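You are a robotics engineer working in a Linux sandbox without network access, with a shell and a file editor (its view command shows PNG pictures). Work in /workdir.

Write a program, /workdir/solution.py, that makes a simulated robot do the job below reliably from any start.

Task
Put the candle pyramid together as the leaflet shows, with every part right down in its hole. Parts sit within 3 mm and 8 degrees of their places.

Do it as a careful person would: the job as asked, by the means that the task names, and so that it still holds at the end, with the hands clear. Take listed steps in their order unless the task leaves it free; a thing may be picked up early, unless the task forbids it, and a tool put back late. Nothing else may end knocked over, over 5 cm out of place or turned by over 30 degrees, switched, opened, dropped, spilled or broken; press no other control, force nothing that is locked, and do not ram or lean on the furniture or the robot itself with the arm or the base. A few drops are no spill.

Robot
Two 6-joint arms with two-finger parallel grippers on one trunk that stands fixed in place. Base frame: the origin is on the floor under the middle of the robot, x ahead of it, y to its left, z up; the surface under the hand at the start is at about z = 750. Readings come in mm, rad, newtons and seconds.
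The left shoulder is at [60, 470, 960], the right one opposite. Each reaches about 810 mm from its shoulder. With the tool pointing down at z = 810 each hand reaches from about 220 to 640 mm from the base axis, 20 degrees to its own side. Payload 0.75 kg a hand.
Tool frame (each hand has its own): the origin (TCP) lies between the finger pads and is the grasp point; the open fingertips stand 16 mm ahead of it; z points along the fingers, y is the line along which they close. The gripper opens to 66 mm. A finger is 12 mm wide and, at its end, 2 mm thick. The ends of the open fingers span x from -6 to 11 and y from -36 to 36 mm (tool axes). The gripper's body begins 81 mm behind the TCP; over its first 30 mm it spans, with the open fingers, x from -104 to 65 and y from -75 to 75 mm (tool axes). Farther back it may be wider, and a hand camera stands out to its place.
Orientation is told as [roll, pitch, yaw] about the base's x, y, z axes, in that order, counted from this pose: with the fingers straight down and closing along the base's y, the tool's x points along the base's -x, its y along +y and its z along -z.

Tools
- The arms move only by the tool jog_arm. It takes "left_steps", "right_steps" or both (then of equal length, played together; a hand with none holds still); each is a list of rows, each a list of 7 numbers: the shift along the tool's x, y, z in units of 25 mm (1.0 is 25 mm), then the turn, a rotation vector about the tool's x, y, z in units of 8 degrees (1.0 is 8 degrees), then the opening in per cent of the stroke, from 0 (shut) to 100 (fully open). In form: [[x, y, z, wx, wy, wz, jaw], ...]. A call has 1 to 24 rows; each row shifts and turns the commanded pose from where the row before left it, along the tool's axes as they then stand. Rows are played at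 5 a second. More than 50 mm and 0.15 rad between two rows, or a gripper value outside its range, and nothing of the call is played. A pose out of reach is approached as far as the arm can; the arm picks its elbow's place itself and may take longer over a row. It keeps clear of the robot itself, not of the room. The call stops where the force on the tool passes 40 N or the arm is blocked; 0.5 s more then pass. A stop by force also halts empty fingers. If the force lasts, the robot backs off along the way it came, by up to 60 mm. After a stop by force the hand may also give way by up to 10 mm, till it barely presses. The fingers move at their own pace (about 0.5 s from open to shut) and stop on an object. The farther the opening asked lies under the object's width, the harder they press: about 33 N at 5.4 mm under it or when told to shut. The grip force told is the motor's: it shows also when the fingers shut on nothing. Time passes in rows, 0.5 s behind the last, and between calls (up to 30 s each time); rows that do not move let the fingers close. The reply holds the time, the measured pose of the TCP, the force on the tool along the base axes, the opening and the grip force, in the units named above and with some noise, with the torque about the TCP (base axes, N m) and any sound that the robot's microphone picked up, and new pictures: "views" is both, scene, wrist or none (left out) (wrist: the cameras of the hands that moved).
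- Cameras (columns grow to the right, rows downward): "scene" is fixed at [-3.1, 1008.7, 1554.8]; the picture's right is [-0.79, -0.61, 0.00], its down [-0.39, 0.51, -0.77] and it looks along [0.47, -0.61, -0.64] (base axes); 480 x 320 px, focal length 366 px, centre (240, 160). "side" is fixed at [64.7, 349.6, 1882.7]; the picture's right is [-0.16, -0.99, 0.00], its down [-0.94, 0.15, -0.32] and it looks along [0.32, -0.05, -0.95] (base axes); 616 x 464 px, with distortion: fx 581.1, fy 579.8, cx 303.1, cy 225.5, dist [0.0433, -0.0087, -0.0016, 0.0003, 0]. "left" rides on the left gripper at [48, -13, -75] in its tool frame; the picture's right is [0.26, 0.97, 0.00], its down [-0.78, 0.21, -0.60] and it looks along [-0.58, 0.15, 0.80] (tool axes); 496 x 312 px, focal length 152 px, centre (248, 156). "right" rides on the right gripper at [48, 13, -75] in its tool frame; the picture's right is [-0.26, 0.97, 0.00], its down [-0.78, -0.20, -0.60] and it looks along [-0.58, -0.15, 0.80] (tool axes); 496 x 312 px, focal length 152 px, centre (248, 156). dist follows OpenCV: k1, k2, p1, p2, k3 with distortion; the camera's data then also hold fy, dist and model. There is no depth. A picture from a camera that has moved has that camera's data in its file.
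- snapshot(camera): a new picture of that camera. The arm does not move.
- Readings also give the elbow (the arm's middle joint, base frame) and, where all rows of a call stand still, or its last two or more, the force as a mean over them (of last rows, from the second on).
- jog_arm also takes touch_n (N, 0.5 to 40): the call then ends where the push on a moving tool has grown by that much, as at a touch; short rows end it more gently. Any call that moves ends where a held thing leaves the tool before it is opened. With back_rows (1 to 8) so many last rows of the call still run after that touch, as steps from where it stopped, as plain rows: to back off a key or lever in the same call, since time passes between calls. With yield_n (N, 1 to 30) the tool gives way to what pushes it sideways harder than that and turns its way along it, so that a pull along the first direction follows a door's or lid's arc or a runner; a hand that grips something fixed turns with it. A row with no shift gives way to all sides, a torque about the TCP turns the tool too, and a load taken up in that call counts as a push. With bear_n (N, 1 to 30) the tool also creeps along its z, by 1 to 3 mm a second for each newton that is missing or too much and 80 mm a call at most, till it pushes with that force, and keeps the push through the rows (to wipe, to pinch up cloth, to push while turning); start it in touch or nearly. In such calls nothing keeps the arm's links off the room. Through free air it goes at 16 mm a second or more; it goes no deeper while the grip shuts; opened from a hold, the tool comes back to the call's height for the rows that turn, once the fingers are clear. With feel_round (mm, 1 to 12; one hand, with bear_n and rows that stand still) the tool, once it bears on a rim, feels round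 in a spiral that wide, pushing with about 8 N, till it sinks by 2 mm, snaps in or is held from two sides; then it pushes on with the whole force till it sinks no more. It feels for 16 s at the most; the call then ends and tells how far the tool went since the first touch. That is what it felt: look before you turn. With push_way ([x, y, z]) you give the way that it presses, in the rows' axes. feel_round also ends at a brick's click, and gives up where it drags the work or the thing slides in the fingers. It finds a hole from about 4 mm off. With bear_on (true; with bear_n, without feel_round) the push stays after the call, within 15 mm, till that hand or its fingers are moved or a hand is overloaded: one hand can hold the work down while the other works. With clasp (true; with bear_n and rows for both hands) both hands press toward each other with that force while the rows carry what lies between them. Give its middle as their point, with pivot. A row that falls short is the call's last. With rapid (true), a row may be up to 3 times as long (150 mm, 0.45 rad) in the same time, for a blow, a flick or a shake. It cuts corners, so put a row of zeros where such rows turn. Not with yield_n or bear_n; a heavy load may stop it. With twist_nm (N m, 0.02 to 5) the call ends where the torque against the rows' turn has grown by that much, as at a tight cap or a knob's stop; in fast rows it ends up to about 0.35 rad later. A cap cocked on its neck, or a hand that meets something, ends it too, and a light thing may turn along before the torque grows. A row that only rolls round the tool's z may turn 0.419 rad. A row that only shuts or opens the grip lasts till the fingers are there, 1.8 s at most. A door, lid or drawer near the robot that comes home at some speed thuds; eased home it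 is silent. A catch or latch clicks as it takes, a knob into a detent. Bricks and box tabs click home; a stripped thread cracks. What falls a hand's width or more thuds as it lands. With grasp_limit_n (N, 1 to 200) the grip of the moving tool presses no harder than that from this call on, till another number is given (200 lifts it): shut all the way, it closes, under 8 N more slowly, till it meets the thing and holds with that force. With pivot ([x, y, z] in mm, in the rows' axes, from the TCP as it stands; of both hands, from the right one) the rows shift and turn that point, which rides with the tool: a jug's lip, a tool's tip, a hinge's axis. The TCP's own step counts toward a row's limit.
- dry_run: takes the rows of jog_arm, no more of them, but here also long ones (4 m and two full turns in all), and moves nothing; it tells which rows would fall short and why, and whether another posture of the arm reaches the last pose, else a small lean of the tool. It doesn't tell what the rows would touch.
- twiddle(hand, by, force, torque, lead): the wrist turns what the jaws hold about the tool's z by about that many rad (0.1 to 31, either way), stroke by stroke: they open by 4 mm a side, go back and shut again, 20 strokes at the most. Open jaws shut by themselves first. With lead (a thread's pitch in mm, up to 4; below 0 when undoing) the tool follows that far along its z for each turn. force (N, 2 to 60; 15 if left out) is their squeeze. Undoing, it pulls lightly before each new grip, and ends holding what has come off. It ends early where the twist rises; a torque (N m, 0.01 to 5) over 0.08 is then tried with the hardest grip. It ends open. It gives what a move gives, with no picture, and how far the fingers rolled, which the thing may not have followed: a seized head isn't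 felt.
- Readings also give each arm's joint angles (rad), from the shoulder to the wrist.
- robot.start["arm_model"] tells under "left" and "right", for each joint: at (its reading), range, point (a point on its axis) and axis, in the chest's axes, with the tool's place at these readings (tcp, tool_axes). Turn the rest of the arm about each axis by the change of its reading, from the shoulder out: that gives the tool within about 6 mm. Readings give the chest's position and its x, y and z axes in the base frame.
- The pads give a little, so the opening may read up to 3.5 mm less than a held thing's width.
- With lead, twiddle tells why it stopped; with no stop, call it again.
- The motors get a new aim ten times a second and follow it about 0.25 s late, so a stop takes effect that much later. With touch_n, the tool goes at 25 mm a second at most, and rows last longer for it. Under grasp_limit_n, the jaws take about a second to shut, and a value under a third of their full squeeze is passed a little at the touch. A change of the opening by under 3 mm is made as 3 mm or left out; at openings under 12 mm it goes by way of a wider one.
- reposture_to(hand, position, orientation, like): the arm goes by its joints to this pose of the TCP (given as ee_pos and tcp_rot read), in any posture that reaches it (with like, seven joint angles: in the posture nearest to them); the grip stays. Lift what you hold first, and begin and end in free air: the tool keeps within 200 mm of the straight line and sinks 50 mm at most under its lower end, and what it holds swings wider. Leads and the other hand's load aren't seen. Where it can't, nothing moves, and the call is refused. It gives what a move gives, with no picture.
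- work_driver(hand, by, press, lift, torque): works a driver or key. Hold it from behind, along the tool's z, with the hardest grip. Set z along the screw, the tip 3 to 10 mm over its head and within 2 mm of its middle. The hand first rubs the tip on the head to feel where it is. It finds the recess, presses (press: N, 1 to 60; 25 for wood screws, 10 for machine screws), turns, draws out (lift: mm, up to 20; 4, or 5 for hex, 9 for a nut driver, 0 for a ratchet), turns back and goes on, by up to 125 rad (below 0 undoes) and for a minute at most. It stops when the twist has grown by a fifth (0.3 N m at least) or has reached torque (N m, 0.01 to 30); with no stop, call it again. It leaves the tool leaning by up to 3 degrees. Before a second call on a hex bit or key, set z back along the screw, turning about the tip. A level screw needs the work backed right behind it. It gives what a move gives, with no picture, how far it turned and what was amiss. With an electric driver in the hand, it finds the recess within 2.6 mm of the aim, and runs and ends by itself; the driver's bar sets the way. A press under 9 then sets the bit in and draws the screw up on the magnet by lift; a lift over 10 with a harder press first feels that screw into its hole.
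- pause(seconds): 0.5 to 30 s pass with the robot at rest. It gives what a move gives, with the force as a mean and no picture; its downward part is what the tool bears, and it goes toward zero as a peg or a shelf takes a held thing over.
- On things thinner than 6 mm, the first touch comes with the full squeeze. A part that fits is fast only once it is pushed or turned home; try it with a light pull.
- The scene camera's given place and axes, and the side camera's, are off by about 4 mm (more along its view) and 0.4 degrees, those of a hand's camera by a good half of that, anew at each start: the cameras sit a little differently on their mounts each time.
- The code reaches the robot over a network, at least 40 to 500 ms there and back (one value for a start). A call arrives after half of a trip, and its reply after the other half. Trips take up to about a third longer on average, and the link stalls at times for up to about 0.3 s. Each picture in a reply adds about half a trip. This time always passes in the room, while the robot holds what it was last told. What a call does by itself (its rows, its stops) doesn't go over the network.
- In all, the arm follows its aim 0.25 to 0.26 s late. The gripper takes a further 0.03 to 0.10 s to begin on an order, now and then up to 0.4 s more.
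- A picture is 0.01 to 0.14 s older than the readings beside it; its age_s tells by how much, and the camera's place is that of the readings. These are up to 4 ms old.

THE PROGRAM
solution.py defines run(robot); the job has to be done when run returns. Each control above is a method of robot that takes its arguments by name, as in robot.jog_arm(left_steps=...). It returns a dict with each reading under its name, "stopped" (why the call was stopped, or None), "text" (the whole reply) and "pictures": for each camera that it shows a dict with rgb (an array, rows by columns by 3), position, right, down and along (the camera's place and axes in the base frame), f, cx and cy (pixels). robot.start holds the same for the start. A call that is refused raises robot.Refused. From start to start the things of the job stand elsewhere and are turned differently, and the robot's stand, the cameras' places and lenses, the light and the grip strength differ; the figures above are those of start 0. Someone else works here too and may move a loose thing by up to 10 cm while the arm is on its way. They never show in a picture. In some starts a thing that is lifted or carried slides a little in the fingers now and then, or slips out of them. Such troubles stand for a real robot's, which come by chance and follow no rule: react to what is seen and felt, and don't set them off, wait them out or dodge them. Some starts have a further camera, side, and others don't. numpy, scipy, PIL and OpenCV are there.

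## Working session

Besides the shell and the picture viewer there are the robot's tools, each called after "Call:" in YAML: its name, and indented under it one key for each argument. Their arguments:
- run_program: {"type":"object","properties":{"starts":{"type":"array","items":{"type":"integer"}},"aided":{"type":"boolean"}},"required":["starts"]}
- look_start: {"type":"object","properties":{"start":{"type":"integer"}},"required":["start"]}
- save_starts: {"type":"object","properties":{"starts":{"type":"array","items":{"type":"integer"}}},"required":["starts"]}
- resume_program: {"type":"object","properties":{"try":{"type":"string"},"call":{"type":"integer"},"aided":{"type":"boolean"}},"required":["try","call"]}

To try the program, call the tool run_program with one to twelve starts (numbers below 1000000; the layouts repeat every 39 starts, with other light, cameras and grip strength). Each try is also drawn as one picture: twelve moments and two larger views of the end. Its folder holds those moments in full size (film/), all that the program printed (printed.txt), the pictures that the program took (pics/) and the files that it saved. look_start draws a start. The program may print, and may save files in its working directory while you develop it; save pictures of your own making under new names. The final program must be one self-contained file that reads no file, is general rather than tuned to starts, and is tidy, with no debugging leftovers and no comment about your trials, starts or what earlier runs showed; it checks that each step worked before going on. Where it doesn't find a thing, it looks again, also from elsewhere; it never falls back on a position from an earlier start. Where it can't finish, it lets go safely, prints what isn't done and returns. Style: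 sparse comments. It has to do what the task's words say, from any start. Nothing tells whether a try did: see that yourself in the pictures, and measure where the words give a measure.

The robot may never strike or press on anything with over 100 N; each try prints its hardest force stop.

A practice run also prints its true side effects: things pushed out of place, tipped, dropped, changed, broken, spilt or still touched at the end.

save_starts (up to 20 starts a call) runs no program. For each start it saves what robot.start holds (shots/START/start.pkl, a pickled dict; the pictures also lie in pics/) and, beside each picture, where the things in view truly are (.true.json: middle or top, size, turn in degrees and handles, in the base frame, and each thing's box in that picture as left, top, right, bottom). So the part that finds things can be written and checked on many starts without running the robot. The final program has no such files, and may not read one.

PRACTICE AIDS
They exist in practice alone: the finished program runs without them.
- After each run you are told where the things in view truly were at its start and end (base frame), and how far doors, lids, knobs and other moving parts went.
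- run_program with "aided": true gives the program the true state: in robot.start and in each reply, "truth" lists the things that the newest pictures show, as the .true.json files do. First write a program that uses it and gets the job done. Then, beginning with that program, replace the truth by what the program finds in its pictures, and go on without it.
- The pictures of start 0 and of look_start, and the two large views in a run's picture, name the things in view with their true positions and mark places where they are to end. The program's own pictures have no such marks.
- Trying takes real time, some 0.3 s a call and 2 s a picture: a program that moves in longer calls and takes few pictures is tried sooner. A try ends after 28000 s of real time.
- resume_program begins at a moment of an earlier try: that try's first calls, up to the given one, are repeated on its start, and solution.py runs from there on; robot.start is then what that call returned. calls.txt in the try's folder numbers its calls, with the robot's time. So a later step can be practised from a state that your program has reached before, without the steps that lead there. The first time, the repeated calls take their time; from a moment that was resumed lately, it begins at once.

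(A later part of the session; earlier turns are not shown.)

```bash
cd /workdir && ls && wc -l src/* && cat src/a_geo.py src/b_parts.py
```

```text
build.sh
dev.py
dev_all.py
dev_arm.py
dev_ba.py
dev_cam.py
dev_fing.py
dev_gmm.py
dev_k.py
dev_kit.py
dev_log.py
dev_shape.py
dev_truth.py
dev_views.py
explib.py
mont.py
offl.py
pics
plot.py
runs
shots
solution.py
src
start0
t1.py
t10.py
t11.py
t12.py
t13.py
t14.py
t15.py
t16.py
t17.py
t18.py
t19.py
t2.py
t20.py
t21.py
t22.py
t23.py
t24.py
t25.py
t26.py
t27.py
t28.py
t29.py
t3.py
t4.py
t5.py
t6.py
t7.py
t8.py
t9.py
v
x1.py
x2.py
x3.py
x4.py
x5.py
  287 src/a_geo.py
  158 src/b_parts.py
  226 src/c_vision.py
  150 src/d_arm.py
  249 src/e_cell.py
  150 src/f_paths.py
  164 src/g_find.py
  119 src/h_plan.py
 1503 total
import itertools
import math

import cv2
import numpy as np
from scipy.spatial import ConvexHull

X, Y, Z = np.eye(3)
DEG = math.pi / 180
MAT, TABLE, RACK, BOARD, BRASS, CREAM, WHITE, RED, GREEN, BLACK, STEEL, HOLE, OTHER = range(13)


# ---------------------------------------------------------------- poses

def norm(v):
    return float(np.linalg.norm(v))


def unit(v):
    v = np.asarray(v, float)
    return v / (np.linalg.norm(v, axis=-1, keepdims=True) + 1e-12)


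def dot(a, b):
    return np.einsum('...i,...i->...', a, b)


def rot(v):
    return cv2.Rodrigues(np.asarray(v, float))[0]


def rotvec(R):
    v = np.array([R[2, 1] - R[1, 2], R[0, 2] - R[2, 0], R[1, 0] - R[0, 1]]) / 2
    s, c = norm(v), (np.trace(R) - 1) / 2
    if c < -0.99:
        return cv2.Rodrigues(np.ascontiguousarray(R))[0].ravel()
    return v * (math.atan2(s, c) / s if s > 1e-12 else 1.0)


def pose(p=(0, 0, 0), R=None):
    T = np.eye(4)
    T[:3, 3] = p
    if R is not None:
        T[:3, :3] = R
    return T


def spin(angle, axis=Z, about=(0, 0, 0)):
    R = rot(np.asarray(axis, float) * angle)
    return pose(np.asarray(about, float) - R @ about, R)


def inv(T):
    return pose(-T[:3, :3].T @ T[:3, 3], T[:3, :3].T)


def apply(T, P):
    return np.asarray(P, float) @ T[:3, :3].T + T[:3, 3]


def shifted(T, d):
    return pose(T[:3, 3] + d, T[:3, :3])


def nudge(T, d):
    """Shift by d[:3] and turn by d[3:] about the pose's own origin, in the outer axes."""
    return pose(T[:3, 3] + d[:3], rot(d[3:]) @ T[:3, :3])


def gap(T, T0):
    return np.r_[T[:3, 3] - T0[:3, 3], rotvec(T[:3, :3] @ T0[:3, :3].T)]


def angle(a, b):
    return math.atan2(norm(np.cross(a, b)), float(np.dot(a, b)))


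def swing(a, b):
    axis = np.cross(a, b)
    if norm(axis) < 1e-9:
        axis = np.cross(a, X if abs(a[0]) < 0.9 else Y)
    return rot(unit(axis) * angle(a, b))


def wrap(a, period=2 * math.pi):
    return (a + period / 2) % period - period / 2


# ---------------------------------------------------------------- shapes

def polygon(r, n, turn=0.0):
    return [(r * math.cos(a), r * math.sin(a)) for a in np.arange(n) * 2 * math.pi / n + turn]


class Shape:
    """A union of cone frustums and convex hulls, with the edges that a camera can see on it."""

    def __init__(self, step=2.0):
        self.step = step
        self.cones, self.hulls, self.edges = [], [], []

    def _edge(self, P, tangent, n1, n2, spacing, colour):
        parts = np.broadcast_arrays(P, tangent, n1, n2)
        self.edges.append(np.c_[np.hstack(parts), np.tile([spacing, colour], (len(P), 1))])

    def _circle(self, r):
        a = np.linspace(0, 2 * math.pi, int(np.clip(round(r * 1.6 / self.step) * 4, 12, 120)), endpoint=False)
        return np.c_[np.cos(a), np.sin(a), 0 * a], np.c_[-np.sin(a), np.cos(a), 0 * a]

    def _line(self, a, b):
        n = int(max(2, round(norm(b - a) / self.step)))
        return a + np.outer((np.arange(n) + 0.5) / n, b - a), unit(b - a), norm(b - a) / n

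    def lathe(self, colour, profile, at=(0, 0, 0)):
        at = np.array(at, float)
        full = np.array([(0, profile[0][1]), *profile, (0, profile[-1][1])], float)
        slope = unit(np.diff(full, axis=0))
        for (r0, z0), (r1, z1) in zip(profile, profile[1:]):
            if z1 > z0:
                self.cones.append([*(at + z0 * Z), *Z, r0, r1, z1 - z0, colour])
        for (r, z), a, b in zip(full[1:], slope, slope[1:]):
            if r > 0.5 and a[0] * b[1] - a[1] * b[0] > 0.05:
                out, along = self._circle(r)
                self._edge(at + r * out + z * Z, along, out * a[1] - Z * a[0], out * b[1] - Z * b[0],
                           2 * math.pi * r / len(out), -1)
        return self

    def hull(self, colour, points, edges=True):
        points = np.asarray(points, float)
        h = ConvexHull(points)
        _, first = np.unique(np.round(h.equations, 5) + 0.0, axis=0, return_index=True)
        self.hulls.append((h.equations[first], points, colour))
        found = {}
        for f, (corners, others) in enumerate(zip(h.simplices, h.neighbors)):
            for k, g in enumerate(others):
                if edges and h.equations[f, :3] @ h.equations[g, :3] < 0.9995:
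                    found[tuple(sorted(np.delete(corners, k)))] = h.equations[f, :3], h.equations[g, :3]
        for (i, j), normals in sorted(found.items()):
            P, along, spacing = self._line(points[i], points[j])
            self._edge(P, along, *normals, spacing, -1)
        return self

    def prism(self, colour, outline, z0, z1, T=np.eye(4), edges=True):
        return self.hull(colour, apply(T, [(x, y, z) for z in (z0, z1) for x, y in outline]), edges)

    def box(self, colour, xs, ys, zs, T=np.eye(4), edges=True):
        return self.hull(colour, apply(T, list(itertools.product(xs, ys, zs))), edges)

    def hole(self, at, r, facing=Z, colour=HOLE):
        out, along = self._circle(r)
        self._edge(np.add(at, r * out), along, facing, out, 2 * math.pi * r / len(out), colour)
        return self

    def slot(self, xs, ys, z, T=np.eye(4)):
        corners = apply(T, [(xs[0], ys[0], z), (xs[1], ys[0], z), (xs[1], ys[1], z), (xs[0], ys[1], z)])
        for a, b in zip(corners, np.roll(corners, -1, 0)):
            P, along, spacing = self._line(a, b)
            self._edge(P, along, Z, np.cross(along, Z), spacing, HOLE)
        return self

    def done(self):
        self.cones = np.array(self.cones, float).reshape(-1, 10)
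        self.edges = np.vstack(self.edges) if self.edges else np.zeros((0, 14))
        c = self.cones
        balls = [np.c_[c[:, :3] + c[:, 3:6] * c[:, 8:9] / 2, np.hypot(c[:, 6:8].max(1), c[:, 8] / 2)]]
        for _, points, _ in self.hulls:
            middle = (points.min(0) + points.max(0)) / 2
            balls.append([[*middle, np.linalg.norm(points - middle, axis=1).max()]])
        self.balls = np.vstack(balls)
        self.colours = np.r_[c[:, 9], [h[2] for h in self.hulls]].astype(int)
        low, high = (self.balls[:, :3] - self.balls[:, 3:]).min(0), (self.balls[:, :3] + self.balls[:, 3:]).max(0)
        self.middle = (low + high) / 2
        self.radius = (np.linalg.norm(self.balls[:, :3] - self.middle, axis=1) + self.balls[:, 3]).max()
        counts = np.maximum(1, np.round(c[:, 8] / self.step)).astype(int)
        self.flanks = np.array([(k, (i + 0.5) / n, side, c[k, 8] / n) for k, n in enumerate(counts)
                                for i in range(n) for side in (-1, 1)]).reshape(-1, 4)
        return self

    def surface(self, spacing):
        """Points spread over the shape's skin, and their colours."""
        found = []
        for *at, _, _, _, r0, r1, h, colour in self.cones:
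            profile = np.array([(0, 0), (r0, 0), (r1, h), (0, h)])
            for a, b in zip(profile, profile[1:]):
                for r, z in np.linspace(a, b, 2 + int(norm(b - a) / spacing)):
                    ring = np.array(polygon(r, 3 + int(6.3 * r / spacing)))
                    found.append(np.c_[ring + at[:2], np.tile((at[2] + z, colour), (len(ring), 1))])
        for _, points, colour in self.hulls:
            for a, b, c in points[ConvexHull(points).simplices]:
                n = 1 + int(max(norm(b - a), norm(c - a), norm(c - b)) / spacing)
                u, v = np.nonzero(np.add.outer(np.arange(n + 1), np.arange(n + 1)) <= n)
                found.append(np.c_[a + np.outer(u / n, b - a) + np.outer(v / n, c - a), np.full(len(u), colour)])
        found = np.vstack(found)
        found = found[np.argsort(-np.linalg.norm(found[:, :3] - self.middle, axis=1))]
        found = found[np.unique(np.floor(found[:, :3] / spacing), axis=0, return_index=True)[1]]
        found = found[self.distance(found[:, :3], 1.0) > -0.3]
        return found[:, :3], found[:, 3].astype(int)

    def outline(self, eye):
        """Edge points with their tangent, outward way, spacing, the colour inside a mark and whether they count."""
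        e = self.edges
        sight = eye - e[:, :3]
        f1, f2 = dot(e[:, 6:9], sight), dot(e[:, 9:12], sight)
        mark = e[:, 13] >= 0
        usable = np.where(mark, f1 > 0.15 * np.linalg.norm(sight, axis=1), f1 * f2 < 0)
        out = np.where(mark[:, None], e[:, 9:12], e[:, 6:9] + e[:, 9:12])
        k, share, side, spacing = self.flanks.T
        c = self.cones[k.astype(int)]
        axis, slope = c[:, 3:6], (c[:, 7] - c[:, 6]) / c[:, 8]
        v = eye - c[:, :3]
        height = dot(v, axis)
        v = v - height[:, None] * axis
        cos = (c[:, 6] + slope * height) / (np.linalg.norm(v, axis=1) + 1e-9)
        seen, cos, v = np.abs(cos) < 0.97, np.clip(cos, -1, 1), unit(v)
        way = cos[:, None] * v + (side * np.sqrt(1 - cos ** 2))[:, None] * np.cross(axis, v)
        h = share * c[:, 8]
        P = c[:, :3] + h[:, None] * axis + (c[:, 6] + slope * h)[:, None] * way
        return (np.vstack([e[:, :3], P]), np.vstack([e[:, 3:6], unit(axis + slope[:, None] * way)]),
                np.vstack([out, way - slope[:, None] * axis]), np.r_[e[:, 12], spacing],
                np.r_[e[:, 13], -np.ones(len(P))].astype(int), np.r_[usable, seen])

    def cast(self, eye, rays):
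        """Distance along each unit ray to the shape, and the colour met."""
        depth, colour = np.full(len(rays), np.inf), np.full(len(rays), OTHER)
        v = self.balls[:, :3] - eye
        ahead = rays @ v.T
        outside = dot(v, v) - self.balls[:, 3] ** 2
        i, k = np.nonzero((outside < 0) | ((ahead > 0) & (ahead ** 2 > outside)))
        t = np.full(len(i), np.inf)
        round_ = k < len(self.cones)
        with np.errstate(all='ignore'):
            t[round_] = self._meet_cones(eye, rays[i[round_]], self.cones[k[round_]])
            for h in np.unique(k[~round_]):
                planes, m = self.hulls[h - len(self.cones)][0], k == h
                rate = rays[i[m]] @ planes[:, :3].T
                reach = -(planes[:, :3] @ eye + planes[:, 3]) / rate
                enter = np.where(rate < 0, reach, -np.inf).max(1)
                leave = np.where(rate >= 0, reach, np.inf).min(1)
                t[m] = np.where((enter < leave) & (enter > 0), enter, np.inf)
        order = np.argsort(-t)
        order = order[np.isfinite(t[order])]
        depth[i[order]], colour[i[order]] = t[order], self.colours[k[order]]
        return depth, colour

    @staticmethod
    def _meet_cones(eye, d, c):
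        o, axis, slope = eye - c[:, :3], c[:, 3:6], (c[:, 7] - c[:, 6]) / c[:, 8]
        oz, dz = dot(o, axis), dot(d, axis)
        r, dr = c[:, 6] + slope * oz, slope * dz
        A, B, C = 1 - dz ** 2 - dr ** 2, dot(o, d) - oz * dz - r * dr, dot(o, o) - oz ** 2 - r ** 2
        best = np.full(len(d), np.inf)
        for t in ((-B - np.sqrt(B * B - A * C)) / A, (-B + np.sqrt(B * B - A * C)) / A):
            best = np.where((t > 0) & (t < best) & (np.abs(oz + t * dz - c[:, 8] / 2) <= c[:, 8] / 2), t, best)
        for t in (-oz / dz, (c[:, 8] - oz) / dz):
            best = np.where((t > 0) & (t < best) & (A * t * t + 2 * B * t + C <= 0), t, best)
        return best

    def distance(self, P, within=30.0):
        """Signed distance of points from the shape, cut off at `within`."""
        best = np.full(len(P), within)
        b = self.balls
        i, k = np.nonzero(dot(P, P)[:, None] - 2 * P @ b[:, :3].T + dot(b[:, :3], b[:, :3]) < (b[:, 3] + within) ** 2)
        round_ = k < len(self.cones)
        c = self.cones[k[round_]]
        o = P[i[round_]] - c[:, :3]
        h = dot(o, c[:, 3:6])
        side = np.sqrt(np.maximum(dot(o, o) - h * h, 0)) - c[:, 6] - (c[:, 7] - c[:, 6]) * np.clip(h / c[:, 8], 0, 1)
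        end = np.maximum(-h, h - c[:, 8])
        np.minimum.at(best, i[round_], np.where((side > 0) & (end > 0), np.hypot(side, end), np.maximum(side, end)))
        for h in np.unique(k[~round_]):
            planes, m = self.hulls[h - len(self.cones)][0], i[k == h]
            best[m] = np.minimum(best[m], (P[m] @ planes[:, :3].T + planes[:, 3]).max(1))
        return best


def cast(bodies, eye, rays):
    """Nearest hit among (shape, pose) pairs: distance, colour and the body's index."""
    depth, colour, which = np.full(len(rays), np.inf), np.full(len(rays), OTHER), np.full(len(rays), -1)
    for n, (shape, T) in enumerate(bodies):
        v = apply(T, shape.middle) - eye
        outside = v @ v - shape.radius ** 2
        near = np.nonzero(rays @ v > math.sqrt(outside))[0] if outside > 0 else np.arange(len(rays))
        if len(near):
            t, c = shape.cast(apply(inv(T), eye), rays[near] @ T[:3, :3])
            m = t < depth[near]
            depth[near[m]], colour[near[m]], which[near[m]] = t[m], c[m], n
    return depth, colour, which


# ---------------------------------------------------------------- the kit (mm; origin under the middle of the base)

BOARD_TOP, POST_AT, CUP_AT, PEG_AT, SLOT_AT = 18.0, 48.0, 84.5, 33.8, 22.1
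QUARTERS = np.arange(4) * math.pi / 2


def kit_shape():
    s = Shape(4.0)
    s.box(MAT, (-234.3, 111.9), (-458.0, 416.6), (-2, 0))
    s.prism(BOARD, polygon(110.6, 8, math.pi / 8), 0, BOARD_TOP)
    for a in QUARTERS:
        s.hole(apply(spin(a), (POST_AT, POST_AT, BOARD_TOP)), 4.6)
        s.lathe(BRASS, [(17, 0), (17, 1.5), (8.5, 1.5), (8.5, 13)], apply(spin(a), (CUP_AT, 0, BOARD_TOP)))
    s.lathe(BRASS, [(9.6, 0), (9.6, 5.4)], (0, 0, BOARD_TOP)).hole((0, 0, BOARD_TOP + 5.4), 2.9)
    racks = [(-45.5, 170, 144.5, 15.1, 19.2), (-45.7, -245, 144.5, 15, 15.5), (64.5, -175.1, 19.9, 19.9, 29.5),
             (-170.4, -135, 20.1, 20.1, 19.1), (-192.8, 15.2, 12.6, 35.2, 7.3)]
    racks += [(-185 + 89.5 * i, 262.6, 12, 21.9, 14.3) for i in range(2)]
    racks += [(-185 + 84.7 * i, -322.8, 12, 21.9, 14.3) for i in range(4)]
    for x, y, a, b, h in racks:
        s.box(RACK, (x - a, x + a), (y - b, y + b), (0, h))
    return s.done()


def post_shape():
    return Shape().lathe(CREAM, [
        (4, 0), (5, 3), (5, 15), (9.1, 15), (9.1, 28.5), (6, 33), (9.2, 38), (7.6, 42.5), (7.5, 97), (9.2, 100),
        (6, 105.5), (9.1, 110), (9.1, 124), (4.1, 124), (4.1, 135.5), (1.5, 142.5)]).done()


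def candle_shape():
    return Shape().lathe(RED, [(5.1, 0), (6.9, 4), (6.9, 65.2), (2.1, 70.3)]).done()


def fir_shape():
    s = Shape().lathe(CREAM, [(3, 0), (4, 2), (4, 8)]).lathe(BOARD, [(11.2, 8), (11.2, 11.8), (3.8, 11.8), (3.8, 16.6)])
    return s.lathe(GREEN, [(13.2, 16.6), (13.2, 25), (10.8, 27), (10.8, 37.7), (7.7, 40), (7.7, 51.7), (2.6, 54),
                           (0.5, 64.5)]).done()


def snowman_shape():
    s = Shape().lathe(WHITE, [(3, 0), (4, 2), (4, 8), (9.6, 8), (13.6, 14.2), (13.6, 23.7), (8.7, 32.4), (10.4, 36.8),
                              (10.4, 43.3), (7, 48)])
    return s.lathe(BLACK, [(10.6, 48), (10.6, 49.6), (7.2, 49.6), (7.2, 62.4)]).done()


def disc_shape():
    s = Shape(3.0).lathe(STEEL, [(1, 0), (2.6, 5), (2.6, 19)]).lathe(WHITE, [(50.8, 19), (50.8, 27.3)])
    s.lathe(CREAM, [(7.9, 27.3), (7.9, 49)]).hole((0, 0, 49), 3.1)
    return s.hole((PEG_AT, 0, 27.3), 3.8).hole((-PEG_AT, 0, 27.3), 3.8).done()


def cross_shape():
    s = Shape()
    end = [(67.8 + 12.2 * math.cos(a), 12.2 * math.sin(a)) for a in np.linspace(-1, 1, 9) * math.pi / 2]
    for a in (1, 3):
        s.prism(RED, end + [(-x, y) for x, y in end], 0, 10.5, spin(a * math.pi / 4))
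    s.lathe(RED, [(24, 0), (24, 10.5)]).hole((0, 0, 10.5), 3.3)
    for a in QUARTERS:
        s.hole(apply(spin(a), (POST_AT, POST_AT, 10.5)), 4.1)
    return s.done()


def hub_shape():
    s = Shape().lathe(STEEL, [(1, 0), (2.6, 5), (2.6, 104)])
    s.lathe(CREAM, [(9.4, 104), (9.4, 128.2), (34.1, 128.2), (34.1, 146.2)])
    s.lathe(RED, [(7.1, 146.2), (7.1, 166), (2.6, 173)])
    for k in range(6):
        s.slot((SLOT_AT - 7.1, SLOT_AT + 7.1), (-2.1, 2.1), 146.2, spin(k * math.pi / 3))
    return s.done()


def vane_shape():
    s = Shape().box(CREAM, (-7.1, 44), (-2.1, 2.1), (0, 12.6)).box(CREAM, (-7.1, 7.1), (-2.1, 2.1), (-15, 0))
    edge = [(36, 11), (92, 22.3), (98, 20.8), (102.5, 16), (104, 8)]
    return s.prism(CREAM, edge + [(x, -y) for x, y in edge], -1.4, 1.4, pose((0, 0, 6.3), rot(X * 29 * DEG))).done()


PAD = np.array([2.5, 0, 10])


def tool(heading, tilt=0.0):
    """Fingers down, then tipped by `tilt` toward `heading`; the camera is on the near side."""
    return rot(Z * heading) @ rot(-Y * tilt) @ np.diag([-1.0, 1, -1])


class Grasp:
    """The tool's pose on a part, the part's width there and how little that hold is liked."""

    def __init__(self, at, heading, tilt, width, cost):
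        self.T, self.width, self.cost = pose(at, tool(heading, tilt * DEG)) @ pose(-PAD), width, cost


def round_grasps(*places, best=20):
    return [Grasp((0, 0, h), 0, tilt, width, cost + abs(tilt - best) / 30 + 1.5 * (tilt < 0))
            for h, width, cost, steepest, flattest in places for tilt in (-15, -5, 5, 15, *range(-140, 141, 10))
            if steepest <= abs(tilt) <= flattest]


class Kind:
    """A sort of part. Its origin is the tip that goes into a hole; `folds` is its symmetry, 0 if it is round."""

    def __init__(self, name, shape, count, folds, key, rests, holders, grasps):
        self.name, self.shape, self.count, self.folds, self.key = name, shape, count, folds, np.array(key, float)
        self.rests, self.holders, self.grasps = [rot(np.array(r) * DEG) for r in rests], holders, grasps
        self.points = shape.surface(4.0)[0]
        skin, colours = shape.surface(2.0)
        pick = np.random.default_rng(0).permutation(len(skin))[:170]
        self.skin, self.colours = skin[pick], colours[pick]
        self.normals = unit(np.stack([shape.distance(self.skin + d) - shape.distance(self.skin - d)
                                      for d in 0.4 * np.eye(3)], 1))
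        self.colour = np.bincount(colours).argmax()
        self.girth = np.linalg.norm(skin - self.key, axis=1)[colours == self.colour].min() + np.ptp(skin, axis=0).min() / 4

    def look_alikes(self, T):
        """This pose, and those that a rough look may take for it."""
        if self is CROSS and T[2, 2] < 0:
            return [T @ spin(math.pi, X, (0, 0, 5.25))]
        if self in (POST, CANDLE) and abs(T[2, 2]) < 0.7:
            return [T, T @ spin(math.pi, X, self.shape.middle)]
        if self is VANE:
            return [T, T @ spin(math.pi, X, (0, 0, 6.3))]
        if self is DISC or self is HUB:
            return [T @ spin(a) for a in np.arange(6) * math.pi / (6 if self is DISC else 18)]
        return [T]

    def spins(self):
        return np.arange(self.folds or 36) * 2 * math.pi / (self.folds or 36)


def tipped(*angles):
    return [(0, a, 0) for a in angles]


RACK_X = (-165, -85, -5, 75)
DISC = Kind('snow disc', disc_shape(), 1, 0, (0, 0, 25), tipped(0, 21, 35, 153), [(pose((-170.2, -135, 0)), 19)],
            round_grasps((40, 15.8, 0, 0, 50), best=10))
FIR = Kind('fir', fir_shape(), 1, 0, (0, 0, 30), tipped(0, 101), [(pose((-192.8, 15.2 + y, -0.6)), 8) for y in (22, -22)],
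           round_grasps((35.5, 21.6, 0, 0, 100), (48.5, 15.4, 0.3, 0, 100), (22, 26.4, 1, 50, 110)))
SNOWMAN = Kind('snowman', snowman_shape(), 1, 0, (0, 0, 22), tipped(0, 95), FIR.holders,
               round_grasps((44, 20.8, 0, 0, 40), (58.5, 14.4, 0.4, 0, 90), (20, 27.2, 1, 40, 110)))
POST = Kind('post', post_shape(), 4, 0, (0, 0, 70), tipped(0, 90), [(pose((x, 170, 4.6)), 15) for x in RACK_X],
            round_grasps((118, 18.2, 0, 0, 90), (75, 15, 0.6, 20, 110)))
CROSS = Kind('cross frame', cross_shape(), 1, 4, (0, 0, 8), tipped(0), [], [
    Grasp(rot(Z * a) @ (r, 0, 10.5), a + heading, tilt, width, cost + abs(tilt - 5) / 30)
    for a, r, width, cost in ((0, 0, 48, 0), (math.pi / 4, 38, 24.4, 0.8)) for heading in (0, math.pi)[:1 + (r > 0)]
    for tilt in range(-20, 51, 10)])
CANDLE = Kind('candle', candle_shape(), 4, 0, (0, 0, 40), tipped(0, 90), [(pose((x, -245, 0)), 16) for x in RACK_X],
              round_grasps((59, 13.8, 0, 0, 90), (65, 13.8, 0.6, 0, 50), (42, 13.8, 0.5, 20, 110)))
HUB = Kind('hub shaft', hub_shape(), 1, 0, (0, 0, 137), tipped(0, 78, 90, 139), [(pose((64.5, -175.1, -0.5)), 30)],
           round_grasps((159, 14.2, 0, 0, 70), (112, 18.8, 1.5, 90, 140), best=25))
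VANE = Kind('vane', vane_shape(), 6, 1, (72, 0, 6), [(roll, 0, 0) for roll in (0, -29, -70, 70, 151, 180)],
            [(pose((x, y, 16.2), rot(Z * math.copysign(math.pi / 2, y)) @ rot(Y * 3.5 * DEG)), 14)
             for x, y in [(-185.3 + 89.6 * i, 255) for i in range(2)] + [(-185 + 84.7 * i, -315.2) for i in range(4)]],
            [Grasp((x, 0, 10.5), heading, tilt, 4.2, cost + abs(tilt - 10) / 30 + (tilt < 0))
             for x, cost in ((10, 0), (23, 0.4)) for heading in (0, math.pi) for tilt in range(-50, 61, 10)])
KINDS = DISC, CROSS, HUB, VANE, POST, SNOWMAN, FIR, CANDLE
```

```bash
cd /workdir && cat src/c_vision.py
```

```text
# ---------------------------------------------------------------- seeing

# Material, mean of (log R/G, log B/G, log brightness) against the mat's, Cholesky factor of the spread; in hundredths.
COLOURS = np.array([
    (MAT, 1, 1, 0, 6, 3, 4, 10, 6, 16),
    (MAT, 4, -2, -57, 9, -1, 6, 13, 0, 29),
    (TABLE, 42, -21, 42, 7, -4, 7, -1, 4, 11),
    (TABLE, 52, -30, 27, 6, -3, 8, -10, 8, 15),
    (RACK, 66, -24, -20, 8, -4, 7, -9, 6, 14),
    (RACK, 68, -26, -92, 8, -5, 12, -2, 2, 32),
    (BOARD, 88, -55, -18, 10, -9, 11, -9, 5, 12),
    (BOARD, 95, -49, -64, 7, -3, 15, -6, 6, 27),
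    (BRASS, 91, -101, -92, 15, 20, 27, -12, -13, 14),
    (BRASS, 64, -91, -28, 12, -18, 24, -26, 11, 17),
    (CREAM, 34, -6, 55, 5, -6, 7, -7, 8, 12),
    (CREAM, 46, -30, 9, 6, -6, 7, -14, 10, 14),
    (WHITE, 25, 27, 79, 4, 1, 3, 6, 3, 11),
    (WHITE, 32, 13, 40, 8, -4, 7, -13, 12, 15),
    (RED, 189, 7, -68, 14, 4, 8, -11, 1, 23),
    (RED, 165, 5, -34, 21, -3, 6, -13, 0, 12),
    (GREEN, -44, -52, -51, 22, 21, 8, 32, 6, 28),
    (BLACK, 34, 11, -101, 6, -1, 7, -8, 8, 42),
    (STEEL, 35, 0, -40, 8, -4, 14, 0, 0, 45),
], float)
RNG = np.random.default_rng(0)


class Node:
    """A pose relative to a parent, with the shape that stands there."""

    def __init__(self, T, parent=None, shape=None):
        self.T, self.parent, self.shape = T, parent, shape

    def world(self):
        return self.T if self.parent is None else self.parent.world() @ self.T

    def rides_on(self, node):
        return self is node or (self.parent is not None and self.parent.rides_on(node))


def spread(shift, turn):
    return np.diag(np.r_[np.broadcast_to(shift, 3), np.broadcast_to(turn, 3) * DEG] ** 2.0)


def mat_colour(rgb):
    r, g, b = rgb.reshape(-1, 3).T.astype(float)
    green = (g > 1.1 * r) & (g > 1.15 * b) & (g < 1.9 * r) & (g < 1.9 * b) & (g > 35)
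    return np.median(rgb.reshape(-1, 3)[green], 0) if green.sum() > 1500 else None


def materials(rgb, mat):
    """For each pixel, how well it matches each material (0 to 255)."""
    log = (np.log(cv2.GaussianBlur(rgb.astype(np.float32), (0, 0), 0.5) + 12) - np.log(mat + 12)).astype(np.float32)
    mix = np.array([[1, -1, 0], [0, -1, 1], [1 / 3, 1 / 3, 1 / 3]])
    like = np.zeros((OTHER + 1, *rgb.shape[:2]), np.float32)
    for row in COLOURS:
        L = np.zeros((3, 3))
        L[np.tril_indices(3)] = row[4:] * 0.013
        d = cv2.transform(log, np.linalg.solve(L, np.c_[mix, -row[1:4] / 100]))
        t = 1 / (1 + cv2.transform(d * d, np.ones((1, 3)) / 6))
        like[int(row[0])] += (t * t) ** 2 * np.float32(np.linalg.det(L) ** -0.5)
    like[OTHER] = 0.15
    return (np.sqrt(like / like.sum(0)) * 255).astype(np.uint8)


class View:
    """One picture, the node of its camera and the nodes of the things that stood there."""

    def __init__(self, picture, camera, mat, bodies, hand=None):
        self.rgb, self.camera, self.bodies, self.hand = picture['rgb'], camera, bodies, hand
        self.f = np.array([picture['f'], picture.get('fy', picture['f'])])
        self.c = np.array([picture['cx'], picture['cy']]) - 0.5
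        if picture.get('dist') is not None:
            lens = np.array([[self.f[0], 0, self.c[0]], [0, self.f[1], self.c[1]], [0, 0, 1]])
            self.rgb = cv2.undistort(self.rgb, lens, np.array(picture['dist'], float))
        self.size = np.array(self.rgb.shape[1::-1]) - (0, 12 if hand else 0)
        self.match = materials(self.rgb, mat)

    def eye(self):
        return self.camera.world()[:3, 3]

    def project(self, P):
        Q = apply(inv(self.camera.world()), P)
        return Q[..., :2] / np.maximum(Q[..., 2:], 1e-3) * self.f + self.c, Q[..., 2]

    def inside(self, uv, border=3):
        return ((uv > border) & (uv < self.size - 1 - border)).all(-1)

    def rays(self, uv):
        return unit(np.c_[(uv - self.c) / self.f, np.ones(len(uv))]) @ self.camera.world()[:3, :3].T

    def cast(self, uv, without=()):
        bodies = [b for b in self.bodies if b not in without]
        depth, colour, which = cast([(b.shape, b.world()) for b in bodies], self.eye(), self.rays(uv))
        return depth, colour, np.array([self.bodies.index(b) for b in bodies] + [-1])[which]

    def lookup(self, colour, uv):
        u, v = (np.clip(np.rint(uv[..., k]), 0, self.size[k] - 1).astype(int) for k in (0, 1))
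        return self.match[colour, v, u] * np.float32(1 / 255)


class Edges:
    """Points on the outlines of some bodies that a view should show, with the materials on both sides."""

    def __init__(self, view, targets, spacing=2.0):
        self.view, eye = view, view.eye()
        found = [np.zeros((0, 11))]
        for body in targets:
            if body in view.bodies:
                T = body.world()
                P, tangent, out, step, mark, usable = body.shape.outline(apply(inv(T), eye))
                W = apply(T, P)
                uv, depth = view.project(W)
                k = np.nonzero(usable & (depth > 10) & view.inside(uv))[0]
                along, across = (view.project(W[k] + 0.1 * d[k] @ T[:3, :3].T)[0] - uv[k] for d in (tangent, out))
                n = unit(along[:, ::-1] * (1, -1))
                n *= np.sign(dot(n, across))[:, None]
                length = np.linalg.norm(along, axis=1) * 10 * step[k]
                rows = np.c_[W[k], uv[k], n, mark[k], depth[k], np.full(len(k), view.bodies.index(body)), length]
                found.append(rows[k * 0.618034 % 1 < length / spacing])
        rows = np.vstack(found)
        n, mark = len(rows), rows[:, 7] >= 0
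        depth, colour, which = view.cast(np.vstack([rows[:, 3:5] - 0.3 * rows[:, 5:7], rows[:, 3:5] + 0.9 * rows[:, 5:7]]))
        far = np.linalg.norm(rows[:, :3] - eye, axis=1)
        seen = (which[:n] == rows[:, 9]) & (np.abs(depth[:n] - far) < 6 + 0.06 * far)
        seen &= mark | ((depth[n:] > far - 1) & (colour[n:] != colour[:n]))
        self.inner, self.outer = np.where(mark, rows[:, 7], colour[:n]).astype(int)[seen], colour[n:][seen]
        rows = rows[seen]
        self.W, self.uv, self.normal, self.depth = rows[:, :3], rows[:, 3:5], rows[:, 5:7], rows[:, 8]
        self.body = rows[:, 9].astype(int)

    def rates(self, node, way):
        """Pixels that each point moves along `way` per nudge of a node."""
        view = self.view
        g = np.c_[way * view.f, -dot(way, self.uv - view.c)] / self.depth[:, None] @ view.camera.world()[:3, :3].T
        frame = np.eye(3) if node.parent is None else node.parent.world()[:3, :3]
        sign = np.array([b.rides_on(node) for b in view.bodies], float)[self.body] - view.camera.rides_on(node)
        return np.c_[g @ frame, np.cross(self.W - node.world()[:3, 3], g) @ frame] * sign[:, None]

    def search(self, reach):
        """Offset of the best fitting edge along each normal, and its quality from 0 to 1."""
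        s = np.arange(-reach - 3, reach + 3.1, 0.5)
        uv = (self.uv[:, None] + self.normal[:, None] * s[:, None]).astype(np.float32)
        rgb = cv2.remap(self.view.rgb, uv[..., 0], uv[..., 1], cv2.INTER_CUBIC, borderMode=cv2.BORDER_REPLICATE)
        step = rgb[:, 2:].astype(np.float32) - rgb[:, :-2]
        sharp = np.linalg.norm(step, axis=2)
        a, b = self.view.lookup(self.inner[:, None], uv), self.view.lookup(self.outer[:, None], uv)
        a, b = a / (a + b + 0.15), b / (a + b + 0.15)
        a[(self.inner == HOLE) | (self.inner == STEEL)] = 0.6
        b = np.where((self.outer == OTHER)[:, None], 0.8 - 0.8 * a, b)
        i = np.arange(6, len(s) - 6)
        within, beyond = (a[:, i - 2] + a[:, i - 4]) / 2, (b[:, i + 3] + b[:, i + 5]) / 2
        peak = (sharp[:, i - 1] >= sharp[:, i - 2]) & (sharp[:, i - 1] > sharp[:, i])
        peak &= (self.inner != HOLE)[:, None] | (step[:, i - 1].sum(2) > 0)
        quality = peak * np.minimum(1.6 * within, 1) * np.minimum(0.25 + 1.3 * beyond, 1)
        quality *= np.clip((sharp[:, i - 1] - 3) / (sharp[:, i - 1] + 8) * 1.3, 0, 1)
        best, n = (quality * np.exp(-0.7 * (s[i] / reach) ** 2)).argmax(1), np.arange(len(a))
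        lo, mid, hi = (sharp[n, i[best] - 1 + d] for d in (-1, 0, 1))
        return s[i[best]] + np.clip(0.25 * (lo - hi) / np.minimum(lo - 2 * mid + hi, -1e-6), -0.5, 0.5), quality[n, best]


ROUGH, FINE = ((10, 5), (7, 3), (5, 2)), ((4, 1.5), (3, 1.0), (2, 0.6), (2, 0.5))


def fit(views, targets, priors, stages=FINE):
    """Moves the nodes in priors (node: mean, covariance) till the targets' outlines lie on the pictures' edges."""
    nodes = list(priors)
    for reach, scale in stages:
        H, b = np.zeros((6 * len(nodes),) * 2), np.zeros(6 * len(nodes))
        for k, (mean, cov) in enumerate(priors.values()):
            part = slice(6 * k, 6 * k + 6)
            H[part, part] = np.linalg.inv(cov)
            b[part] = H[part, part] @ gap(mean, nodes[k].T)
        rows = [np.zeros((0, len(b) + 2))]
        for view in views:
            e = Edges(view, targets)
            if len(e.uv):
                rows.append(np.column_stack([*e.search(reach), *(e.rates(node, e.normal) for node in nodes)]))
        rows = np.vstack(rows)
        r, quality, J, x = rows[:, 0], rows[:, 1], rows[:, 2:], np.zeros(len(b))
        for _ in range(3):
            w = quality / (1 + ((r - J @ x) / scale) ** 2) ** 2 / max(scale, 0.8) ** 2
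            total = H + J.T @ (J * w[:, None])
            x = np.linalg.solve(total, b + J.T @ (w * r))
        for node, d in zip(nodes, x.reshape(-1, 6)):
            node.T = nudge(node.T, d)
    cov = np.linalg.inv(total)
    return {node: cov[6 * k:6 * k + 6, 6 * k:6 * k + 6] for k, node in enumerate(nodes)}


def support(views, targets):
    """Share of the targets' outline that the pictures bear out, and the number of points tried."""
    good = count = 0
    for view in views:
        e = Edges(view, targets)
        if len(e.uv):
            r, quality = e.search(2)
            good += (np.minimum(quality * 2.5, 1) / (1 + (r / 0.9) ** 4)).sum()
            count += len(r)
    return good / (count + 3), count


def align(views, targets, node, cov, tries=500):
    """Coarse search for a node's pose by the materials on both sides of the outlines."""
    sets = []
    for view in views:
        e = Edges(view, targets, 4.0)
        k = RNG.permutation(len(e.uv))[:max(60, 300 // len(views))]
        if len(k):
            J = np.stack([e.rates(node, np.broadcast_to(way, e.uv.shape)) for way in np.eye(2)], 1)
            sets.append((view, e.uv[k], e.normal[k], J[k], e.inner[k], e.outer[k]))
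    best, root = np.zeros(6), np.linalg.cholesky(cov)
    for scale in (1.3, 1.0, 0.6, 0.35, 0.2, 0.1):
        x = best + RNG.normal(size=(tries, 6)) * RNG.uniform(0.3, scale + 0.3, (tries, 1)) * scale @ root.T
        x[0] = best
        score = -0.5 * (np.linalg.solve(root, x.T) ** 2).sum(0)
        for view, uv, normal, J, inner, outer in sets:
            at = uv + np.einsum('nij,tj->tni', J, x)
            margin = normal * (1.2 + 1.5 * scale)
            a, b = view.lookup(inner, at - margin), view.lookup(outer, at + margin)
            b = np.where(outer == OTHER, 1 - view.lookup(inner, at + margin), b)
            score += np.where(view.inside(at, 0), np.minimum(a + 0.1, 0.8) * np.minimum(b + 0.2, 0.8), 0.15).sum(1)
        best = x[score.argmax()]
    node.T = nudge(node.T, best)
```

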